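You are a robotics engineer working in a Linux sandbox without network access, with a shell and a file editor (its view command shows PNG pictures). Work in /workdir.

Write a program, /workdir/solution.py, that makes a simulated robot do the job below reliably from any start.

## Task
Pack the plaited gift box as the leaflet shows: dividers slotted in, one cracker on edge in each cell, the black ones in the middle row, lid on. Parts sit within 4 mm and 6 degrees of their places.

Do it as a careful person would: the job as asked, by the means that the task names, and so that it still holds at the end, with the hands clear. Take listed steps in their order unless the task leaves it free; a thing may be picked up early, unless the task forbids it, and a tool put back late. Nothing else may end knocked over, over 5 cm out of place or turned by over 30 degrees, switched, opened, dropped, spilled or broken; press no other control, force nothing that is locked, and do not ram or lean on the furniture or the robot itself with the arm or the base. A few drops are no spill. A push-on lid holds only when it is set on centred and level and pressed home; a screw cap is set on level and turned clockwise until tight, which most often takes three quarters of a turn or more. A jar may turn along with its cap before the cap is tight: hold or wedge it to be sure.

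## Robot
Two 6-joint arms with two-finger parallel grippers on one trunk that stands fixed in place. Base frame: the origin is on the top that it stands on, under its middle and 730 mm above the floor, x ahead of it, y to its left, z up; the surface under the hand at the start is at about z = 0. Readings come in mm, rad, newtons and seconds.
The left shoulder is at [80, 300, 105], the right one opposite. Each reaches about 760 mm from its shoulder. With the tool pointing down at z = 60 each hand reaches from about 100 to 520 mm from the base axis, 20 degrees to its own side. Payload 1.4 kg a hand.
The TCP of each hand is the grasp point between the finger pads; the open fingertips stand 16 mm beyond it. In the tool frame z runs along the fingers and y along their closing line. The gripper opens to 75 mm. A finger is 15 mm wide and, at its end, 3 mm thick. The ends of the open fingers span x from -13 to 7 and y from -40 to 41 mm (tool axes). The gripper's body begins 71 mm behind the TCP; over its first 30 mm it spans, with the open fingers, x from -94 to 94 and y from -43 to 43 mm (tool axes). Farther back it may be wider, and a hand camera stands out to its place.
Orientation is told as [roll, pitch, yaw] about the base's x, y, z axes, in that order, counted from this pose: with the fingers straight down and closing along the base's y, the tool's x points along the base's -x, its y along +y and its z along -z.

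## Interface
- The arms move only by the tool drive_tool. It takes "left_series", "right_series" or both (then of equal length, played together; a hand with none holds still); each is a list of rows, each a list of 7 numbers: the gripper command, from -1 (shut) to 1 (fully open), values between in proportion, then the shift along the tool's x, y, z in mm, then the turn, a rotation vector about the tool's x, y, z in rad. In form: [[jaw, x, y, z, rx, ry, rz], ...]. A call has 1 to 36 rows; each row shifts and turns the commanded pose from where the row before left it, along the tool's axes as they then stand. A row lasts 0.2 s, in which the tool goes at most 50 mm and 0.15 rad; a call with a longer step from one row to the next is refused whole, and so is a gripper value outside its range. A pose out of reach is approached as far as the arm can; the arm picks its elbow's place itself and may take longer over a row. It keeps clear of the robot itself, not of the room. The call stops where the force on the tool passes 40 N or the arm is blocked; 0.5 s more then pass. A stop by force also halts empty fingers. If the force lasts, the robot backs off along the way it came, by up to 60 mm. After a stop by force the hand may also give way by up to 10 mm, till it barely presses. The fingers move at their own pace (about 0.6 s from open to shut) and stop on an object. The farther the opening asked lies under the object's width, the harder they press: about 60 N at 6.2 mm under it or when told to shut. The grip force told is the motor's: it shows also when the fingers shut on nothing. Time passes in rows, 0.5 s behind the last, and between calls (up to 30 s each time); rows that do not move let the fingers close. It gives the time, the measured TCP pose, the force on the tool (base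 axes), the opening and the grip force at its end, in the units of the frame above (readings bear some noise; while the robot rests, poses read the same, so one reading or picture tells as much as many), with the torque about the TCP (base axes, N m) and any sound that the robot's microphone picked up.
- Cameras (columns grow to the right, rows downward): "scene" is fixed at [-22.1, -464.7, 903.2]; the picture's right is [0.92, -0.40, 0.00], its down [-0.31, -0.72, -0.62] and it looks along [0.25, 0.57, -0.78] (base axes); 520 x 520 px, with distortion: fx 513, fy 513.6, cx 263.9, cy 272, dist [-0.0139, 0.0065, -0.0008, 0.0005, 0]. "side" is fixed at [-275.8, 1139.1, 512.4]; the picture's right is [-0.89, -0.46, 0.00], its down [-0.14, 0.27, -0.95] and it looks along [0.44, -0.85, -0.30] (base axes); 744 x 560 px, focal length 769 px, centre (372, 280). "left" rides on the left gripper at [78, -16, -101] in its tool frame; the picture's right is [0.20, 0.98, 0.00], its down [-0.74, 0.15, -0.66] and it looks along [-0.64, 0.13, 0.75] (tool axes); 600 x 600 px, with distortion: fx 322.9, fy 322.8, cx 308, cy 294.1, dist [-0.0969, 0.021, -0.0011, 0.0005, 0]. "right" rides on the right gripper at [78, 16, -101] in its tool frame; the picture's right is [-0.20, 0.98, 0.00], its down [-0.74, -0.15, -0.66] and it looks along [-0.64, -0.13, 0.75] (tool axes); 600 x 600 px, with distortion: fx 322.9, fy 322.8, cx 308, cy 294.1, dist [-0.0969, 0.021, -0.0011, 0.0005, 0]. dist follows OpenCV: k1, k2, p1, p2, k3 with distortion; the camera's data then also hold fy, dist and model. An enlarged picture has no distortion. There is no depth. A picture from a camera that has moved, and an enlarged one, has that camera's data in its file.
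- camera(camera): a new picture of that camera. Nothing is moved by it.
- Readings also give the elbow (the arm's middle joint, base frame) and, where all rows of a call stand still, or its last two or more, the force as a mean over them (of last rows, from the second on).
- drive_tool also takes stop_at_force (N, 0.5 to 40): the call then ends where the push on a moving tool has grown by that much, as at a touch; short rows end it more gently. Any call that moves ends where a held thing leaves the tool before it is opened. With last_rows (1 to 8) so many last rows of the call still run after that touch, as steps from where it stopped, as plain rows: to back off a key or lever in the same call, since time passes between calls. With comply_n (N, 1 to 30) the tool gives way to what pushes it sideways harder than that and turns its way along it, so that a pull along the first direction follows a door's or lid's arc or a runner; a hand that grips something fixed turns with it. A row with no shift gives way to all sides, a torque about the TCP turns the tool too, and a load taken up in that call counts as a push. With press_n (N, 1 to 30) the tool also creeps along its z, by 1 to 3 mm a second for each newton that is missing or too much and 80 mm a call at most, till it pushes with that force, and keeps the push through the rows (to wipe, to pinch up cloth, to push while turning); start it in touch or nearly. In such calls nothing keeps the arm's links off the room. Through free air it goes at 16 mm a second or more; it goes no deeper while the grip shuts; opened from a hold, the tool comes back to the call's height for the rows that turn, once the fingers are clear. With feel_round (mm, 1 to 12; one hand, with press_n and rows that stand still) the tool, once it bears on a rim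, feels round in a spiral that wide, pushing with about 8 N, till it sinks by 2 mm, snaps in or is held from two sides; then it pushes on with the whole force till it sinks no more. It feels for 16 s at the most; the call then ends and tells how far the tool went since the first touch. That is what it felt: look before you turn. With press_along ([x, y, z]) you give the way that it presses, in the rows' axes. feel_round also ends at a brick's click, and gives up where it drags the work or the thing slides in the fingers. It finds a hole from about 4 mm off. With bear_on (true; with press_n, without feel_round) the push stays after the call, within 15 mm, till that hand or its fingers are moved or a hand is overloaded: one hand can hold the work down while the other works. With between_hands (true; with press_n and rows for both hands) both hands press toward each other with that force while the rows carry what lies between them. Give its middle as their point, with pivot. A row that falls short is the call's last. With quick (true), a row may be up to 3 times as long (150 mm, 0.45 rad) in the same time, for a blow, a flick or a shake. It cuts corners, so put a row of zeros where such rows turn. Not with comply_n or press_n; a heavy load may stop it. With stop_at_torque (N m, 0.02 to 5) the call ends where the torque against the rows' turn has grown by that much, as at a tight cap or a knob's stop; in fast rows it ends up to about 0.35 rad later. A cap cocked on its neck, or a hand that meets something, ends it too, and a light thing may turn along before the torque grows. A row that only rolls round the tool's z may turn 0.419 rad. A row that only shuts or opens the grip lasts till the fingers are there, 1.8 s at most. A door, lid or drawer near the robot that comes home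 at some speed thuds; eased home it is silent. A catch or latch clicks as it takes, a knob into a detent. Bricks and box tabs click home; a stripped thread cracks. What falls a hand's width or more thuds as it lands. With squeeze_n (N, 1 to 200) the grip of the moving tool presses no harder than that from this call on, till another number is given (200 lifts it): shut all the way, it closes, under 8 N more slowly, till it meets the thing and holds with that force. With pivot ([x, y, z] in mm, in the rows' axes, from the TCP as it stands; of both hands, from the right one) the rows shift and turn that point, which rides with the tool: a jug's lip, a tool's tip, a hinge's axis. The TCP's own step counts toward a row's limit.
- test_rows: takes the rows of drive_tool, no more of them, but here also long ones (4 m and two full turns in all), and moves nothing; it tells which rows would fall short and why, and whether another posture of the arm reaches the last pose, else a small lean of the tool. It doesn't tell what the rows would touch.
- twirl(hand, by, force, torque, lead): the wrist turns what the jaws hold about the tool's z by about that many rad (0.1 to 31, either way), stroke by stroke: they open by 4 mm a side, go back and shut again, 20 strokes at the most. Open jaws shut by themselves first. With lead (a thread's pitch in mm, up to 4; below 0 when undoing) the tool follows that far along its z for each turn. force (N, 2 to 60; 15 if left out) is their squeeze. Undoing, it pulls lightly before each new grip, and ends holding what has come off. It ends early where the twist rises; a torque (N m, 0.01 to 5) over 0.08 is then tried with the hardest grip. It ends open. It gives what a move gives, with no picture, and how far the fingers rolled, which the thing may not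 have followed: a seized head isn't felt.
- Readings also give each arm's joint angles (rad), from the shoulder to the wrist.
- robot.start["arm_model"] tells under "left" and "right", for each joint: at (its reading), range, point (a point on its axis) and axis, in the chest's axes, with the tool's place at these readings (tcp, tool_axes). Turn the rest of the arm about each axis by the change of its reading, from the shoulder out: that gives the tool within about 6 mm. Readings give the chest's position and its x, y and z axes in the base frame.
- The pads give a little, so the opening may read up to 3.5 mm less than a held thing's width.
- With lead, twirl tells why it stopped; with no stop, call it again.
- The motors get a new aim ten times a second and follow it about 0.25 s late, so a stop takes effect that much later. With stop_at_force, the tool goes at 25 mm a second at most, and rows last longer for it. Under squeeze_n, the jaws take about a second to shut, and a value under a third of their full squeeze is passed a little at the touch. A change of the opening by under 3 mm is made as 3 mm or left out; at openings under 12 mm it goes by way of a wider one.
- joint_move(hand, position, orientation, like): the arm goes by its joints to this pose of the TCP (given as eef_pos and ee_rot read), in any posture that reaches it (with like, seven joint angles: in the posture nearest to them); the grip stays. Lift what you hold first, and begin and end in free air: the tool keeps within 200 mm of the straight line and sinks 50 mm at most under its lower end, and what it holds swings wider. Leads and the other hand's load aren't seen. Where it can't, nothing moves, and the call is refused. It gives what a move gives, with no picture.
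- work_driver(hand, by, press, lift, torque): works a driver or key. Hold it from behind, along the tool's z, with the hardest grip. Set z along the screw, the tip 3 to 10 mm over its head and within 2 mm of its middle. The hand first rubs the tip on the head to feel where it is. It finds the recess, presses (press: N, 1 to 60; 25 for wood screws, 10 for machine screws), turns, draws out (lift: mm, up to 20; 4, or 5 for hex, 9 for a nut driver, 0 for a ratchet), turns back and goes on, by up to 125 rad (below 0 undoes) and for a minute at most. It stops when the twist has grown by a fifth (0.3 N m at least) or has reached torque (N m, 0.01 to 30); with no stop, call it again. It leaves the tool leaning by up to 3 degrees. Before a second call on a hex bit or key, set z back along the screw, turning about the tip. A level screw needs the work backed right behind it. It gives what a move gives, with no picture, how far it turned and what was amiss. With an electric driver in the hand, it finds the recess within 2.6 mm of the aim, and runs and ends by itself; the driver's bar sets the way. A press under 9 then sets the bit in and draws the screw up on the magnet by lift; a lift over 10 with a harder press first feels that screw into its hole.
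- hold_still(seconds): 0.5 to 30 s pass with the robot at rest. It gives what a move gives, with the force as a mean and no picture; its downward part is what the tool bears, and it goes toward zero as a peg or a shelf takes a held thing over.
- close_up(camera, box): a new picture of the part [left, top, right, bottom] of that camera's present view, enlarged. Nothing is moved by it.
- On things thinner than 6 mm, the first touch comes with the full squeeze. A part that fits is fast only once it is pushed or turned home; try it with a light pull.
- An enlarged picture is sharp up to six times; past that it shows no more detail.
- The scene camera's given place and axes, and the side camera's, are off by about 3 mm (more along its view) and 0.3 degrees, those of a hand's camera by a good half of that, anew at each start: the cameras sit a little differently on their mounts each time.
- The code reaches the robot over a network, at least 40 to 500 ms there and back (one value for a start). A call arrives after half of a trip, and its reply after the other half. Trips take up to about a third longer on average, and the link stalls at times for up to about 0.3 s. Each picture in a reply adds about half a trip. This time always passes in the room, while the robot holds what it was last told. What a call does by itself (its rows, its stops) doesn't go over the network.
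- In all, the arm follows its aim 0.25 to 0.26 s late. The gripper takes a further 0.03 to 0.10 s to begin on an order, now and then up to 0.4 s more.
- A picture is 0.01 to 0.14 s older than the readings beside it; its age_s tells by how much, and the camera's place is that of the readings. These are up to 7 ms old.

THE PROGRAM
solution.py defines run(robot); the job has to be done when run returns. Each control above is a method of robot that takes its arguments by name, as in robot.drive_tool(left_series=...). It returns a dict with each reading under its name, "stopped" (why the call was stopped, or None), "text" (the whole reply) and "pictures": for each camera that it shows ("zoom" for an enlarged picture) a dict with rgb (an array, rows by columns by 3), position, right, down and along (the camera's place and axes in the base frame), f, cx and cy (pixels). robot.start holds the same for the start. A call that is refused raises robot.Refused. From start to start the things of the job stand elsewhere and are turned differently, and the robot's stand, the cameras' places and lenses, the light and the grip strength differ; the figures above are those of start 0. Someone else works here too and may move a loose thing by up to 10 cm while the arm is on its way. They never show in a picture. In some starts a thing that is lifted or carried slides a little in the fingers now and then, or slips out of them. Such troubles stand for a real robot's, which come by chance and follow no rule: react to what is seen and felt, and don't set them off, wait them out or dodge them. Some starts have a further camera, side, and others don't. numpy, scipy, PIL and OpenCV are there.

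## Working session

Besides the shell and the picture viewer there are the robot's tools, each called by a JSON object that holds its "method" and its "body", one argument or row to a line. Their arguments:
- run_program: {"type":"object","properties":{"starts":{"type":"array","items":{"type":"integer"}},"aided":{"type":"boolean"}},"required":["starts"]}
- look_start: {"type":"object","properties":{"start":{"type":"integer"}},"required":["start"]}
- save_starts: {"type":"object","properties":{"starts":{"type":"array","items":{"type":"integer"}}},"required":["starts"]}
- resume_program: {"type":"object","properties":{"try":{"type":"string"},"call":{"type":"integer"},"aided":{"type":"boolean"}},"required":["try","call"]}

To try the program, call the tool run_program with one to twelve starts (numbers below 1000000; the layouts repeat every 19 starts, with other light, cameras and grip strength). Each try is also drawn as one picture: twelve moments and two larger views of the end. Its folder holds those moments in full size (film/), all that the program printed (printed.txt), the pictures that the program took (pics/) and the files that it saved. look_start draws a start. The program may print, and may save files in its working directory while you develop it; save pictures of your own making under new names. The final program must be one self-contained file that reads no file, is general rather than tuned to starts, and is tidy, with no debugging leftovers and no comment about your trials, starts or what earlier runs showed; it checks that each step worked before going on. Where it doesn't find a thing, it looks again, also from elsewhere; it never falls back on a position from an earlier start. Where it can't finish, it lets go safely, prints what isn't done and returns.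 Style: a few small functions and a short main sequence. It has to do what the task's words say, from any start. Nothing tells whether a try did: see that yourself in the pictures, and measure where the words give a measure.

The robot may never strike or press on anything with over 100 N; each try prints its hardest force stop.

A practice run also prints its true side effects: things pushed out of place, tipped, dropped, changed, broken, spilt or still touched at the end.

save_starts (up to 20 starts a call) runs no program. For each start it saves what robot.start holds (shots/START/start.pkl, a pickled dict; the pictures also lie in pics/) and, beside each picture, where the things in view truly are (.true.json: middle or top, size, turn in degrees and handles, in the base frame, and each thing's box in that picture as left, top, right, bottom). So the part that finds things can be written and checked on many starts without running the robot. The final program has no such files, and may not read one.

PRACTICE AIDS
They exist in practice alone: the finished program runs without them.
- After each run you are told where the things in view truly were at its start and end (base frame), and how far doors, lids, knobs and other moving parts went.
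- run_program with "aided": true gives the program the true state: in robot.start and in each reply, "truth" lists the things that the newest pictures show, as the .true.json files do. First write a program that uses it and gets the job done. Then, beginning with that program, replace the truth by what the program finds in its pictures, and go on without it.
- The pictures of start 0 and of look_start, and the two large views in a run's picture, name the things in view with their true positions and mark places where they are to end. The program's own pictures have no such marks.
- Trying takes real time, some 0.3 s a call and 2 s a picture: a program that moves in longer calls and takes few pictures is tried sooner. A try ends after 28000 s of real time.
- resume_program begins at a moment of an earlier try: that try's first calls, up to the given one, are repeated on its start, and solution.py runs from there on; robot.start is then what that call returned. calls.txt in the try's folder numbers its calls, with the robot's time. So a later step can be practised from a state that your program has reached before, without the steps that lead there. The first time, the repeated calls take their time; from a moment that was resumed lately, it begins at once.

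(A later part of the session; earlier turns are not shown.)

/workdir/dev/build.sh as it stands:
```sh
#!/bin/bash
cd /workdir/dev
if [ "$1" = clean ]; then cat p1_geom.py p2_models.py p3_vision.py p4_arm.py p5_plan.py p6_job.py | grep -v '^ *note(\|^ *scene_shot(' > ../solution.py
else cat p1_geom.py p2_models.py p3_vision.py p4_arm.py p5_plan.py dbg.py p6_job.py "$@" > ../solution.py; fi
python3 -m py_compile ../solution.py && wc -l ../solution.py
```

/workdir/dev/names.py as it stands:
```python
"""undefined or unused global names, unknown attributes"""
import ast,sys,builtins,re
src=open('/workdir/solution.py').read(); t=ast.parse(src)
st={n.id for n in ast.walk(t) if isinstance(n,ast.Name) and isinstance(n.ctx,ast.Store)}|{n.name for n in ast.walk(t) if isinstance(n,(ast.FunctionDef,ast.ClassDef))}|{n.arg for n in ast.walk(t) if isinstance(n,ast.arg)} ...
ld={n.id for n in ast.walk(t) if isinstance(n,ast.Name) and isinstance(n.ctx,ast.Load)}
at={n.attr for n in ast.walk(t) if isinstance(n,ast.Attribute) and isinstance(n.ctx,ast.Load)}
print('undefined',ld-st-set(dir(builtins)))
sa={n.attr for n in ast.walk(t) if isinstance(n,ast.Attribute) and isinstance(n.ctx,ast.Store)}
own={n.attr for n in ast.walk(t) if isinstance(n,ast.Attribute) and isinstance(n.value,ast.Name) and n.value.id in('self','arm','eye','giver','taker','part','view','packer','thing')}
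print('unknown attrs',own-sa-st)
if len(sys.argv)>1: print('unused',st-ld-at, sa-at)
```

```bash
cd /workdir; cat dev/brief.sh; dev/brief.sh 074_start327 120; dev/build.sh clean; python3 dev/names.py u; cat solution.py | sed -n 1,520p
```

```text
#!/bin/bash
grep "TROUBLE\|FOUND\|^==\|GRIP\|SHARP\|AFTER\|AGAIN\|^      T \|FORCED\|stopped\|block" /workdir/runs/$1/log.txt | grep -v "fit \|scan\|^\[" | sed 's/ | .*//; s/mount.*//; s/  */ /g' | cut -c1-150 | awk '/TROUBLE/{f=1} f' | head -${2:-30}
TROUBLE black the hand is held up
FOUND black h[94, 95, 96] in black at [-146.1 199.6 33.5] z-row [ 0. 0. 100.] true-est [1.3 2.2 4.5] y-13 t90
FOUND black h[98, 100, 102] in stand at [-145.6 193.5 38.5] z-row [ -0. -1. 100.] true-est [-4.8 0.6 -0.5] y-13 t90
== black right True [-0.4 0. -0.9] 43 [147.3 210.7 38.5] [ 0. -0. 1.]
GRIP [-0. 0.3 -1. -0.2 -0.2 0. ] 
 T black(-143,197,39)y-102 t89
 T black(1,39,44)y-90 t90
FOUND black h[133, 135, 137] in box at [ 0.9 41.2 42.8] z-row [ 0. 0. 100.] true-est [1.2 0.1 1.2] y0 t90
== black right True [ 0.2 0. -1. ] 43 [ 304.6 -214.3 38.5] [0. 0. 1.]
GRIP [-1.1 0.3 0.5 -0.1 0. -0. ] 
 T black(13,-230,39)y-72 t88
AGAIN
 T black(1,-41,43)y90 t90
FOUND black h[173, 175, 177] in box at [ 0.2 -39.7 42.7] z-row [ 0. -0. 100.] true-est [0.4 0.8 0.3] y0 t90
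== yellow left True [ 0.2 0. -1. ] 43 [201.5 198.8 38.5] [0. 0. 1.]
GRIP [ 0. 0.8 -1. -0. -0.2 -0. ] 
 T yellow(-88,185,39)y-103 t89
 T yellow(34,39,45)y-90 t90
 T yellow(34,39,44)y-90 t90
 T yellow(35,38,44)y-90 t90
FOUND yellow h[205, 207, 209] in box at [35. 41.3 43. ] z-row [ -0. -0. 100.] true-est [2.3 0. 1. ] y0 t90
== yellow right True [ 0.2 0. -1. ] 43 [ 357.5 -195.9 38.5] [0. 0. 1.]
GRIP [ 0.3 -0.2 -1.4 -0.6 0.1 0.1] 
 T yellow(65,-212,39)y-71 t89
 T yellow(35,-42,44)y90 t90
 T long(18,-1,32)y-90 t0 long(-17,-2,32)y-90 t0 black(2,-41,44)y90 t90 yellow(36,-42,43)y90 t90 box(1,-1,32)y-90 t0
FOUND yellow h[237, 239, 241] in box at [ 33.2 -40. 42.5] z-row [ 0. 0. 100.] true-est [1. 1.8 0.5] y0 t90
== pink left True [ 0.2 0. -1. ] 43 [256. 185.9 38.5] [0. 0. 1.]
GRIP [ 0.1 0.1 -0.2 0.1 -0.1 0.2] 
 T pink(-34,38,43)y-90 t89
 T pink(-34,38,43)y-90 t90
FOUND pink h[269, 271, 273] in box at [-34.9 40.7 42.4] z-row [ -0. -0. 100.] true-est [ 1.7 -0.1 0.6] y0 t90
== pink right True [-0.2 0. -1. ] 43 [ 251.8 -232.7 38.5] [0. 0. 1.]
GRIP [-1.2 0.9 1. 0.6 0.5 -0. ] 
 T pink(-42,-249,38)y-72 t92
 T pink(-35,-41,44)y-90 t90
 T short(0,-1,32)y0 t0 pink(-35,38,43)y-90 t90 black(1,-41,44)y90 t90 yellow(36,-42,44)y90 t90 box(0,-1,32)y-90 t0
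FOUND pink h[301, 303, 305] in box at [-34.5 -39.7 43.2] z-row [ -0. 0. 100.] true-est [ 0.3 -0.5 0.8] y0 t90
== lid right True [-0.4 0. -0.9] 36 [ 471.2 -191.2 0. ] [0. 0. 1.]
 T lid(192,-271,36)y-91 t0
== lid right True [-0.4 0. -0.9] 36 [ 478.4 -239.5 0. ] [0. 0. 1.]
GRIP [ 0.4 0.6 0.7 -0.2 -0.1 0.3] 
 T lid(192,-271,66)y-91 t0
 T lid(193,-271,66)y-91 t0
 T lid(7,-18,119)y-89 t2
 T lid(-4,2,131)y-91 t6
 T lid(-4,1,121)y-91 t6
 T lid(-4,1,111)y-90 t6
 T lid(-4,1,110)y-90 t6
 T lid(-4,2,103)y-90 t6
 T lid(-4,1,100)y-90 t6
 T lid(-3,2,99)y-90 t6
 T lid(-2,1,97)y-90 t5
 T lid(-2,0,95)y-90 t5
 T lid(-2,0,87)y-90 t5 short(1,-1,32)y0 t0 pink(-35,38,44)y-90 t90
 T lid(-1,-1,86)y-90 t4
 T lid(0,-2,84)y-90 t2
 T lid(1,-2,82)y-90 t1
 T lid(1,-2,78)y-90 t1
 T lid(1,-2,78)y-90 t0
AFTER 0.52 [ 1.6 1.5 -0.4 0.5 -0.1 -0. ] true-est [-0.5 -0.2 1.9] y0 t0
1462 ../solution.py
undefined set()
unknown attrs {'args'}
unused {'__str__', '_', None, 'run'} set()
"""Packs the plaited gift box: long dividers, short divider, black, yellow and pink crackers, lid.

Every thing has a small model of coloured convex parts. The scene camera finds the things; the hand
camera fits the same models before each grip and while a part is lowered, because the arm's own
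readings are too rough for the slots. Lengths are in mm, angles in rad, poses are 4 x 4 matrices.
"""
import collections
import contextlib
import functools
import itertools

import cv2
import numpy as np
from scipy.ndimage import gaussian_filter1d
from scipy.spatial import ConvexHull, KDTree
from scipy.spatial.transform import Rotation

inv = np.linalg.inv
norm = np.linalg.norm


class Hopeless(Exception):
    """The job cannot be finished."""


class Trouble(Exception):
    """A step did not work out, but may do so at another attempt."""


class Lost(Trouble):
    """The thing given as its argument is not where it was last seen."""

    def __str__(self):
        return f'the {self.args[0].name} cannot be seen where expected'


class Slipped(Trouble):
    """The part has left the fingers, at the spot given as its argument."""

    def __str__(self):
        return 'it slips out of the fingers'


# ---------------------------------------------------------------- poses

def frame(shift=(0, 0, 0), turn=(0, 0, 0)):
    pose = np.eye(4)
    pose[:3, :3] = cv2.Rodrigues(np.array(turn, float))[0]
    pose[:3, 3] = shift
    return pose


def upright(shift, yaw):
    return frame(shift, (0, 0, yaw))


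def above(pose, height):
    return frame((0, 0, height)) @ pose


def turn_of(pose):
    return Rotation.from_matrix(pose[:3, :3]).as_rotvec()


def yaw_of(pose):
    return np.arctan2(pose[1, 0], pose[0, 0])


def levelled(pose, height=0.0):
    return upright((*pose[:2, 3], height), yaw_of(pose))


def mapped(pose, points):
    return np.asarray(points, float) @ pose[:3, :3].T + pose[:3, 3]


def gap(pose, other, points):
    """How far these points of a thing at pose lie from those at the other pose, at most."""
    return norm(mapped(pose, points) - mapped(other, points), axis=1).max()


def frames(shifts, turns):
    poses = np.tile(np.eye(4), (len(shifts), 1, 1))
    poses[:, :3, 3], poses[:, :3, :3] = shifts, turns.as_matrix()
    return poses


def scatter(spot, reach, count):
    """Poses turned anyhow, within reach of a spot."""
    random = np.random.default_rng(0)
    return frames(spot + random.uniform(-1, 1, (count, 3)) * reach, Rotation.random(count, random))


BOTH_WAYS = (np.eye(4), upright((0, 0, 0), np.pi))
DOWN, NOWHERE = frame(turn=(0, np.pi, 0)), frame((0, 0, 5000))


# ---------------------------------------------------------------- models of the things

# Colours are log(red / green), log(green / blue) and a quarter of log(green).
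COLOUR = {name: np.array(value) for name, value in dict(
    table=(0.25, 0.22, 1.12), straw=(0.14, 0.42, 1.28), red=(0.85, 0.20, 1.02), cream=(0.05, 0.11, 1.30),
    brown=(0.42, 0.45, 1.18), oak=(0.30, 0.36, 1.13), black=(0.35, 0.03, 0.95), yellow=(0.15, 0.55, 1.30),
    pink=(0.50, 0.12, 1.25), grey=(0.02, 0.0, 1.03), dark=(0.25, 0.22, 0.9), shade=(0.30, 0.30, 0.85)).items()}
MIX = np.float32([[1, 0, 0], [-1, 1, 0.25], [0, -1, 0]])

# How a part looks, in evened colours and grain: the mean and the spread.
LOOKS = {'black': ((0.40, 0.14, -0.45, -0.10), (0.055, 0.075, 0.10, 0.06)),
         'yellow': ((0.31, 0.73, -0.04, -0.105), (0.075, 0.10, 0.115, 0.045)),
         'pink': ((0.75, 0.26, -0.12, -0.11), (0.14, 0.065, 0.115, 0.04)),
         'long': ((0.18, 0.31, 0.03, -0.225), (0.065, 0.10, 0.17, 0.075)),
         'short': ((0.50, 0.43, -0.28, -0.2), (0.045, 0.065, 0.10, 0.05)),
         'lid': ((0.38, 0.53, -0.04, -0.16), (0.17, 0.09, 0.16, 0.045))}


def faces(hull):
    return np.unique(hull.equations.round(5) + 0.0, axis=0).astype(np.float32)


def skin(hull, count):
    """Points spread evenly over a hull, and their normals."""
    facets = hull.points[hull.simplices]
    areas = norm(np.cross(facets[:, 1] - facets[:, 0], facets[:, 2] - facets[:, 0]), axis=1)
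    shares = (np.arange(int(count))[:, None] * (0.8192, 0.6710, 0.5497) + 0.5) % 1
    index = np.searchsorted(np.cumsum(areas) / areas.sum(), shares[:, 0])
    a, b = np.sqrt(shares[:, 1:2]), shares[:, 2:]
    return (1 - a) * facets[index, 0] + a * (1 - b) * facets[index, 1] + a * b * facets[index, 2], hull.equations[index, :3]


class Shape:
    """Convex parts with their colours, points along their edges and round their red tiles, and a cloud all over them."""

    def __init__(self, parts, tiles=()):
        self.corners = np.vstack([corners for corners, _ in parts])
        self.middle = (self.corners.min(0) + self.corners.max(0)) / 2
        self.parts, edges, skins = [], [], []
        for corners, colour in parts:
            hull = ConvexHull(corners)
            planes = hull.equations
            self.parts.append((faces(hull), COLOUR[colour]))
            skins.append(skin(hull, hull.area / 50)[0])
            edges += [(*corners[np.intersect1d(hull.simplices[i], hull.simplices[j])], np.zeros(3))
                      for i, row in enumerate(hull.neighbors) for j in row
                      if j > i and planes[i, :3] @ planes[j, :3] < 0.99]
        edges += [(tile[i - 1], tile[i], (tile[i - 2] - tile[i - 1]) / 2) for tile in tiles for i in range(4)]
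        marks = []
        for a, b, inward in edges:
            count = max(3, int(norm(b - a) / 3))
            marks += [(a + (b - a) * (i + 0.5) / count, (b - a) / norm(b - a), inward) for i in range(count)]
        self.points, self.tangents, self.inward = np.array(marks).transpose(1, 0, 2)
        self.cloud = np.vstack([self.points[::2], *skins])


class Thing:
    """A thing at its present pose. Its holder is what it stands in, or the thing itself."""

    def __init__(self, name, shape, pose):
        self.name, self.shape, self.pose, self.holder = name, shape, pose, self

    def corners(self):
        return mapped(self.pose, self.shape.corners)

    def middle(self):
        return mapped(self.pose, self.shape.middle)


def cuboid(x, y, z):
    return np.array(list(itertools.product(x, y, z)), float)


def slab(a, b, z):
    return cuboid((-a, a), (-b, b), z)


def walls(a, b, thick, z):
    return [wall for s in (-1, 1) for wall in (cuboid((-a, a), (s * b, s * (b - thick)), z),
                                               cuboid((s * a, s * (a - thick)), (-b, b), z))]


def plate(outline, half=1.5):
    return np.array([(x, y, z) for x, z in outline for y in (-half, half)], float)


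def painted(colour, solids):
    return [(solid, colour) for solid in solids]


def red_tiles(corner, across, up, columns, rows, phase=1):
    """The whole red tiles of a twill panel: the third strip from each side; on walls only the level ones."""
    spans = [(i, j, 2, 1) for j in (2, rows - 3) for i in range(columns - 1) if (i - j) % 4 == phase]
    if rows > 8:
        spans = [span for span in spans if 2 < span[0] < columns - 4]
        spans += [(i, j, 1, 2) for i in (2, columns - 3) for j in range(3, rows - 4) if (i - j + 1) % 4 == phase]
    steps = np.array([np.divide(across, columns), np.divide(up, rows)])
    return [corner + np.array([(i, j), (i + w, j), (i + w, j + h), (i, j + h)]) @ steps for i, j, w, h in spans]


def wall_tiles(a, b, thick, z, columns, inside=False):
    """Red tiles on the outer or the inner faces of four walls."""
    x, y, up = (thick - a, thick - b, z[1] - z[0]) if inside else (a, b, z[1] - z[0])
    return [tile for s in (-1, 1) for tile in
            red_tiles((-a * s, -y * s, z[0]), (2 * a * s, 0, 0), (0, 0, up), columns[0], 8)
            + red_tiles((-x * s, (b - thick) * s, z[0]), (0, 2 * (thick - b) * s, 0), (0, 0, up), columns[1], 8)]


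TABLE_MIDDLE, TABLE_REACH = np.array([305, 0, 30]), np.array([245, 750, 30])
FLOOR, LEDGE, RIM, RADIUS = 9.5, 41.0, 58.0, 33.5
JIG = Shape(painted('oak', [slab(104.5, 76, (0, 6))] + [stop * (s, s, 1) for s in (-1, 1) for stop in (
    cuboid((-59, 59), (56, 75.5), (6, 18)), cuboid((84, 103), (-39.5, 39.5), (6, 18)))]))
BOX = Shape(painted('straw', walls(83, 55, 4, (6, RIM)) + walls(88, 60, 5, (LEDGE - 6, LEDGE)) + [slab(82, 54, (6, FLOOR))]),
            red_tiles((-83, -55, FLOOR), (166, 0, 0), (0, 110, 0), 28, 18, phase=3)
            + wall_tiles(83.25, 55.25, 4.25, (FLOOR, 57.3), (28, 17)) + wall_tiles(83, 55, 4, (FLOOR, 57.3), (28, 17), inside=True))
LID = Shape(painted('straw', [slab(87, 59, (0, 47)), slab(38.5, 8, (59, 71))]
                    + [cuboid((22 * s, 34 * s), (-6, 6), (47, 59)) for s in (-1, 1)]),
            red_tiles((-87, -59, 47.25), (174, 0, 0), (0, 118, 0), 29, 20) + wall_tiles(87.25, 59.25, 3.25, (-0.5, 43.5), (29, 19)))
LONG = Shape(painted('cream', [plate([(2, 0), (75, 0), (78, 3), (78, 41), (75, 44), (5, 44), (2, 40)]) * (s, 1, 1)
                               for s in (-1, 1)] + [slab(2, 1.5, (0, 22))]))
SHORT = Shape(painted('brown', [plate([(-50, 22), (50, 22), (50, 41), (47, 44), (-47, 44), (-50, 41)]),
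                                slab(15.5, 1.5, (0, 22))]
                      + [plate([(19.5, 0), (47, 0), (50, 3), (50, 22), (19.5, 22)]) * (s, 1, 1) for s in (-1, 1)]))
BLOCK = Shape(painted('oak', [cuboid((-50, 50), y, (0, 16.2)) * (1, s, 1) for y in ((2, 36), (40, 55)) for s in (-1, 1)])
              + painted('shade', [slab(49, 2, (0, 14)) + (0, y, 0) for y in (-38, 0, 38)]))
STAND = Shape(painted('straw', walls(39.8, 72, 3.9, (0, 34.3)) + [slab(39, 70, (0, 5))]
                      + [slab(39, 1.5, (0, 34.3)) + (0, y, 0) for y in (-42, -14, 14, 42)]))
CIRCLE = np.array([(np.cos(a), np.sin(a)) for a in np.arange(0.5, 12) * np.pi / 6])
CRACKER = {colour: Shape([(np.vstack([plate(33 * CIRCLE, 6), plate(29 * CIRCLE, 10.5)]), colour)]) for colour in ('black', 'yellow', 'pink')}
DIVIDERS = ('long', 'short')
# The room behind the box that is left to the leaflet's easel.
EASEL = Shape(painted('cream', [np.vstack([cuboid((-220, 220), (260, 420), [0]), cuboid((-220, 220), [420], [245])])]))

# What is sought on the table: how many of it, and the ways in which it may be filled.
SOUGHT = {
    'box': (1, [[('box', BOX, 0, 0), ('jig', JIG, 0, 0)]]),
    'lid': (1, [[('lid', LID, 0, 0)]]),
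    'stand': (2, [[('stand', STAND, 0, 0)] + [(colour, CRACKER[colour], y, 5 + RADIUS) for colour, y in zip(CRACKER, places)]
                  for places in ((-56, 0, 56), (0, 56, -56), (-56, 56, 0))]),
    'block': (1, [[('block', BLOCK, 0, 0), ('short', SHORT, -38, 5), ('long', LONG, 0, 5), ('long', LONG, 38, 5)]])}

ACROSS = upright((0, 0, FLOOR), np.pi / 2)
# The leaflet's steps: a part's name and its place in the box, whose y points away from the robot.
STEPS = ([('long', frame((0, y, FLOOR))) for y in (17.5, -17.5)] + [('short', ACROSS)]
         + [(colour, frame((x, y, FLOOR + RADIUS))) for colour, y in (('black', 0), ('yellow', 35), ('pink', -35))
            for x in (-40.25, 40.25)] + [('lid', frame((0, 0, LEDGE)))])

# The places in which a holder keeps a part upright.
SEATS = ([('stand', name, frame((0, y, 5 + RADIUS))) for name in CRACKER for y in range(-56, 57, 28)]
         + [('block', name, frame((0, y, 5))) for name in DIVIDERS for y in (-38, 0, 38)]
         + [('box', other, place) for name, place in STEPS for other in (CRACKER if name in CRACKER else [name])])

# The ways in which a part comes to rest on the table or the box's floor.
RESTS = {'lid': [np.eye(4)], **dict.fromkeys(DIVIDERS, [frame((0, 0, 1.5), (np.pi / 2, 0, 0)), np.eye(4), frame((0, 0, FLOOR))]),
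         **dict.fromkeys(CRACKER, [frame((0, 0, 11.5), (np.pi / 2, 0, 0)), frame((0, 0, RADIUS))])}

# A grip, in the part's axes: the hand's pose, its way back, the part's width there, the opening on the way in,
< truncated lines 322-339 >
...tilt + 0.01, 0.05), packs=True)
            + grips(either_end(half * 0.72, 5.5, 22, (np.pi / 2, 0, 0)), 44)
            + grips([spot @ frame((0, 0, -14)) for slant in (-0.45, 0.45)
                     for spot in either_end(half * 0.72, 0, 22, (np.pi / 2 + slant, 0, 0))], 42, merit=-0.5)
            + grips(either_end(half * 0.7, 0, 17, (0, np.pi, 0)), 3)
            + grips([frame((half - 18, 0, 22), (0, np.pi / 2, 0)) @ way for way in BOTH_WAYS], 3))


# How a part is handled: its grips, the opening at which it is let go, the height over its place at which it begins
# to enter, and the turns that leave it the same.
Handling = collections.namedtuple('Handling', 'grips release entry spins', defaults=[[np.eye(4)]])
HANDLING = {'long': Handling(divider_grips(-8, 27, 0.5, 78), 13, 49), 'short': Handling(divider_grips(0, 33, 0.35, 50), 13, 48),
            'lid': Handling(grips([frame((0, 0, 55))], 16, np.arange(-0.1, 0.61, 0.05), packs=True)
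                            + grips([frame((0, 57.5, 20), (0, np.pi, 0)) @ way for way in BOTH_WAYS], 3), 30, RIM - LEDGE),
            **dict.fromkeys(CRACKER, Handling(grips([frame((0, 0, 17))], 23, np.arange(-0.35, 0.61, 0.05), packs=True)
                                              + grips([frame((0, 0, 22))], 23, np.arange(-0.3, 0.61, 0.1), packs=True, merit=-0.4)
                                              + grips([frame((0, 9, 0), (np.pi / 2, 0, 0))], 68), 27, 44,
                                              [frame(turn=(0, turn, 0)) for turn in np.arange(12) * np.pi / 6]))}

# The lid goes on with one corner first: its height, how far it stands out at that corner, and its share of the slant.
LID_WAY = [(height, 1.5, 1) for height in (52, 45, 39, 34, 29, 25, 22)] + [
    (20.5, 0.3, 1), (19, -0.5, 1), (15, -0.5, 1), (11, -0.3, 0.6), (8, 0, 0.2), (5, 0, 0)]
# Where a part is tried again, along and across its place, when it does not go in.
OFFSETS = [(0, 0), (0, 0), (2, 0), (-2, 0), (1, 1.5), (-1, -1.5), (-1, 1.5), (1, -1.5), (3.5, 0), (-3.5, 0)]


# ---------------------------------------------------------------- seeing

def camera_pose(picture):
    pose = frame(picture['position'])
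    pose[:3, :3] = Rotation.from_matrix(np.c_[picture['right'], picture['down'], picture['along']]).as_matrix()
    return pose


class View:
    """A picture in the colours of COLOUR, its camera, and a mask of what the robot hides."""

    def __init__(self, picture):
        self.pose = camera_pose(picture)
        self.lens = np.array([[picture['f'], 0, picture['cx'] - 0.5],
                              [0, picture.get('fy', picture['f']), picture['cy'] - 0.5], [0, 0, 1]])
        logs = np.log(cv2.GaussianBlur(picture['rgb'].astype(np.float32), (0, 0), 0.7) + 6)
        self.colours = logs @ MIX
        self.clear = np.ones(logs.shape[:2], np.uint8)

    def pixels(self, points):
        seen = (points - self.pose[:3, 3]) @ (self.pose[:3, :3] @ self.lens.T)
        return seen[..., :2] / np.maximum(seen[..., 2:], 1.0)

    def rays(self, pixels):
        return np.c_[pixels, np.ones(len(pixels))] @ inv(self.lens).T @ self.pose[:3, :3].T

    def hide(self, solids):
        for corners in solids:
            if mapped(inv(self.pose), corners)[:, 2].max() > 0:
                cv2.fillConvexPoly(self.clear, cv2.convexHull(self.pixels(corners).clip(-9e3, 9e3).astype(np.int32)), 0)

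    def shows(self, pixels):
        return pick(self.clear, pixels, cv2.INTER_NEAREST, cv2.BORDER_CONSTANT) > 0


def pick(image, pixels, blend=cv2.INTER_LINEAR, border=cv2.BORDER_REPLICATE):
    grid = pixels.astype(np.float32).reshape(len(pixels), -1, 2)
    return cv2.remap(image, grid, None, blend, borderMode=border).reshape(pixels.shape[:-1] + image.shape[2:])


def cast(view, things, pixels):
    """Depth and colour that the models give at these pixels."""
    rays = view.rays(pixels)
    depth = np.full(len(rays), np.inf, np.float32)
    colour = np.tile(COLOUR['table'], (len(rays), 1))
    for thing in things:
        axes = thing.pose[:3, :3]
        eye, local = (view.pose[:3, 3] - thing.pose[:3, 3]) @ axes, (rays @ axes).T.astype(np.float32)
        for planes, paint in thing.shape.parts:
            slope = planes[:, :3] @ local + np.float32(1e-9)
            cross = -(planes[:, :3] @ eye + planes[:, 3]).astype(np.float32)[:, None] / slope
            entries = np.where(slope < 0, cross, 0)
            entry = entries.max(0)
            hit = np.flatnonzero((entry > 0) & (entry < np.where(slope > 0, cross, np.inf).min(0)) & (entry < depth))
            depth[hit], colour[hit] = entry[hit], paint
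            colour[hit, 2] += 0.1 * (planes[entries[:, hit].argmax(0), :3] @ axes[2] - 1)
    return depth, colour


def visible_edges(view, group, others):
    """Edge points of the group that should show: place, pixel, tangent, normal and the colour step across."""
    points = np.vstack([mapped(thing.pose, thing.shape.points) for thing in group])
    tangents = np.vstack([thing.shape.tangents @ thing.pose[:3, :3].T for thing in group])
    inward = np.vstack([thing.shape.inward @ thing.pose[:3, :3].T for thing in group])
    pixels, things = view.pixels(points), [*group, *others]
    keep = view.shows(pixels)
    keep[keep] = cast(view, things, pixels[keep])[0] > (points[keep] - view.pose[:3, 3]) @ view.pose[:3, 2] - 1
    points, pixels, inward = points[keep], pixels[keep], inward[keep]
    along = view.pixels(points + tangents[keep]) - pixels
    normal = along[:, ::-1] * (1, -1) / (norm(along, axis=1, keepdims=True) + 1e-9)
    step = cast(view, things, pixels + 1.2 * normal)[1] - cast(view, things, pixels - 1.2 * normal)[1]
    side = ((view.pixels(points + inward) - pixels) * normal).sum(1, keepdims=True)
    step = np.where(inward.any(1, keepdims=True), np.sign(side) * (abs(side) > 1) * (COLOUR['red'] - COLOUR['straw']), step)
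    keep = norm(step, axis=1) > 0.05
    return points[keep], pixels[keep], along[keep], normal[keep], step[keep]


def edge_profiles(view, pixels, along, normal, step, reach):
    """Across each edge point: offsets, the size of the expected colour step there, and how like it that is."""
    offsets = np.arange(-reach - 1, reach + 1.1, 0.5)
    line = pixels[:, None] + normal[:, None] * offsets[:, None]
    colours = sum(pick(view.colours, line + shift * along[:, None]) for shift in (-0.7, 0, 0.7)) / 3
    change, size = colours[:, 4:] - colours[:, :-4], norm(step, axis=1, keepdims=True)
    strength = np.einsum('nkc,nc->nk', change, step / size).clip(0)
    likeness = np.tanh(2 * strength / np.maximum(size, 0.15)) * strength ** 2 / ((change ** 2).sum(2) + 1e-5)
    return offsets[2:-2], strength, likeness * view.shows(line[:, 2:-2])


def search_edges(offsets, likeness, gain, done, blurs):
    """The best of many small pose changes, each drawn toward the edges near it."""
    rows, squares = np.arange(len(gain)), np.einsum('ni,nj->nij', gain, gain).reshape(-1, 36)
    trials = np.random.default_rng(0).normal(size=(2000, 6)) * 0.8
    for blur, count in zip(blurs, (50, 20, 8)):
        mass = gaussian_filter1d(likeness, 2 * blur, axis=1, mode='constant') + 1e-6
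        middle = gaussian_filter1d(likeness * offsets, 2 * blur, axis=1, mode='constant') / mass
        for _ in range(12):
            index = np.rint((trials @ gain.T - offsets[0]) * 2).astype(int).clip(0, len(offsets) - 1)
            index = index[np.argsort(-mass[rows, index].sum(1))[:count]]
            weight, hold = mass[rows, index] / mass[rows, index].mean(1, keepdims=True), 4 * blur ** 2
            trials = np.linalg.solve((weight @ squares).reshape(-1, 6, 6) + hold * np.eye(6),
                                     ((weight * middle[rows, index]) @ gain - hold * done)[..., None])[..., 0]
    return trials[0]


def settle_edges(offsets, strength, likeness, gain, done):
    """The pose change that lays the edge points on the nearest peaks, by robust least squares."""
    before, here, after = strength[:, :-2], strength[:, 1:-1], strength[:, 2:]
    peak = (here >= after) & (here > before)
    places = offsets[1:-1] + 0.25 * peak * (after - before) / np.maximum(2 * here - after - before, 1e-6)
    change, rows = np.zeros(6), np.arange(len(gain))
    for width in np.repeat(np.geomspace(offsets[-1] / 2, 0.7, 4), 3):
        weights = (likeness[:, 1:-1] * peak / (1 + ((places - (gain @ change)[:, None]) / width) ** 2)) ** 2
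        best = weights.argmax(1)
        weighted = gain * weights[rows, best, None]
        change = np.linalg.solve(weighted.T @ gain + np.eye(6), places[rows, best] @ weighted - done)
    return change


def moved(group, motion):
    return [Thing(thing.name, thing.shape, motion @ thing.pose) for thing in group]


def fit(view, group, others, pivot, spread, tries=1, blur=1.5):
    """Lays the group's edges on the picture. Returns the motion that does so and a score from 0 to 1.

    spread is how far the group may be off, as shifts and turns along the axes of pivot.
    """
    def motion(amount):
        return pivot @ frame(*(amount * spread).reshape(2, 3)) @ inv(pivot)

    def refine(done):
        for stage in range(4):
            now = motion(done)
            points, pixels, along, normal, step = visible_edges(view, moved(group, now), others)
            if len(points) < 12:
                return 0.0, done
            gain = np.array([((view.pixels(mapped(motion(done + nudge) @ inv(now), points)) - pixels) * normal).sum(1)
                             for nudge in 0.01 * np.eye(6)]).T / 0.01
            reach = round(np.clip(2.5 * np.percentile(norm(gain, axis=1), 80), 6, 90) if stage == 0 else blur * (5 - stage))
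            offsets, strength, likeness = edge_profiles(view, pixels, along, normal, step, reach)
            weight = np.minimum(norm(step, axis=1, keepdims=True) / 0.25, 1)
            likeness = likeness * weight
            change = (search_edges(offsets, likeness, gain, done, blur * np.array([3.3, 2, 1])) if stage == 0
                      else settle_edges(offsets, strength, likeness, gain, done))
            done = done + change
        return (likeness * (abs(offsets - (gain @ change)[:, None]) <= blur / 2)).max(1).sum() / weight.sum(), done

    starts = np.random.default_rng(1).normal(size=(tries, 6)) * 0.7 * np.sign(np.arange(tries))[:, None]
    score, done = max(map(refine, starts), key=lambda result: result[0] - 0.001 * result[1] @ result[1])
    return motion(done), score


def resemblance(view, soft, group, others=(), shifts=np.zeros((1, 3))):
    """For each shift of the group, how like its colours the softened picture is there, from -1 to 1."""
    outline = view.pixels(np.vstack([thing.corners() for thing in group]))
    middle, half = (outline.max(0) + outline.min(0)) / 2, np.ptp(outline, axis=0) * 0.55
    pixels = middle + half * ((np.arange(220)[:, None] * (0.7549, 0.5698) + 0.5) % 1 * 2 - 1)
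    rays, eye = view.rays(pixels), view.pose[:3, 3]
    depth, colour = cast(view, [*group, *others], pixels)
    points = eye + rays * np.minimum(depth, eye[2] / np.maximum(-rays[:, 2], 0.1))[:, None]
    spots = view.pixels(points + shifts[:, None])
    shown = view.shows(spots)[..., None].astype(np.float32)
    seen, model = (shown * (values - (shown * values).sum(1, keepdims=True) / (shown.sum(1, keepdims=True) + 1e-3))
                   for values in (pick(soft, spots), colour.astype(np.float32)))
    return 2 * (seen * model).sum((1, 2)) / ((seen ** 2 + model ** 2 + 0.05 * (1 - shown)).sum((1, 2)) + 1e-3)


def scan(view, group, centres, others=()):
    """Seeks an upright group within 100 mm of the centres. Returns its likeliest places as (score, group)."""
    def placed(pose):
        return moved(group, pose @ inv(group[0].pose))

    def refined(pose, reach, tries):
        motion, score = fit(view, placed(pose), others, pose, np.array([reach, reach, 1, 0.004, 0.004, 0.14]), tries)
        guess = placed(levelled(motion @ pose))
        return score + resemblance(view, soft, guess, others)[0] / 4, guess

    distance = norm(np.mean(centres, axis=0) - view.pose[:3, 3])
    soft = cv2.GaussianBlur(view.colours, (0, 0), 3.5 * view.lens[0, 0] / distance)
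    shifts, guesses, poses = cuboid(np.arange(-96, 97, 12), np.arange(-96, 97, 12), [0]), [], []
    for centre, yaw in itertools.product(centres, np.arange(24) * np.pi / 12):
        scores = resemblance(view, soft, placed(upright(centre, yaw)), shifts=shifts)
        guesses.append((scores.max(), upright(centre + shifts[scores.argmax()], yaw)))
    for _, pose in sorted(guesses, key=lambda guess: -guess[0]):
        if all(norm((pose - other)[:2] * (60, 60, 0, 1)) > 35 for other in poses):
            poses.append(pose)
    found = [refined(pose, 8, 2) for pose in poses[:16]]
    best = max(found, key=lambda place: place[0])[1][0].pose
    return found + [refined(best @ way, 20, 5) for way in BOTH_WAYS]


def likely(view, groups, centres, others=()):
    """The groups at those places near the centres where they show well, the best first."""
    places = [place for group in groups for place in scan(view, group, centres, others)]
    return [group for score, group in sorted(places, key=lambda place: -place[0]) if score > 0.32]


def evened(colours):
    """Colours with the cameras' bleaching of bright places undone."""
    return np.log(-np.log(1 - np.exp(colours @ inv(MIX)).clip(1, 258) / 266)) @ MIX


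def evidence(view, part, others):
    """At half size: how much each pixel speaks for a part and against the other things, and the depth of those."""
    light = view.colours[..., 2]
    grain = cv2.medianBlur(cv2.GaussianBlur(abs(light - cv2.GaussianBlur(light, (0, 0), 3)), (0, 0), 2), 5)
    seen = np.dstack([evened(cv2.GaussianBlur(view.colours, (0, 0), 1.5)), np.log(9 * grain + 0.05) / 10])[::2, ::2]
    pixels = 2.0 * np.indices(seen.shape[:2])[::-1].reshape(2, -1).T
    depth, known, rays = (values.reshape(seen.shape[:2] + (-1,)) for values in (*cast(view, others, pixels), view.rays(pixels)))
    ground = view.pose[:3, 3] + rays * np.minimum(depth, view.pose[2, 3] / np.maximum(-rays[..., 2:], 0.01))
    on_table, on_robot = (abs(ground - TABLE_MIDDLE) < TABLE_REACH)[..., :2].all(2), (abs(abs(ground[..., :2]) - (0, 300)) < 120).all(2)
    valid = (view.clear[::2, ::2] > 0) & on_table & ~on_robot
    surfaces, rest = (known @ (100, 10, 20)).round(), np.full(valid.shape, 2.3)
    if valid.any():
        seen[..., :3] -= np.median((seen[..., :3] - evened(known))[valid], axis=0)
    guessed = cast(view, [part], pixels)[0].reshape(valid.shape) < depth[..., 0]
    look, spread = np.array(LOOKS[part.name])
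    if (guessed & valid).sum() > 50:
        look = look + (np.median(seen[guessed & valid], axis=0) - look).clip(-spread, spread)
    blown = cv2.GaussianBlur(light, (0, 0), 1.5)[::2, ::2] > np.log(254) / 4

    def likelihood(where, mean, spread, sample):
        """The log of how likely these pixels are on a surface; blown out ones as likely as they are common in its sample."""
```

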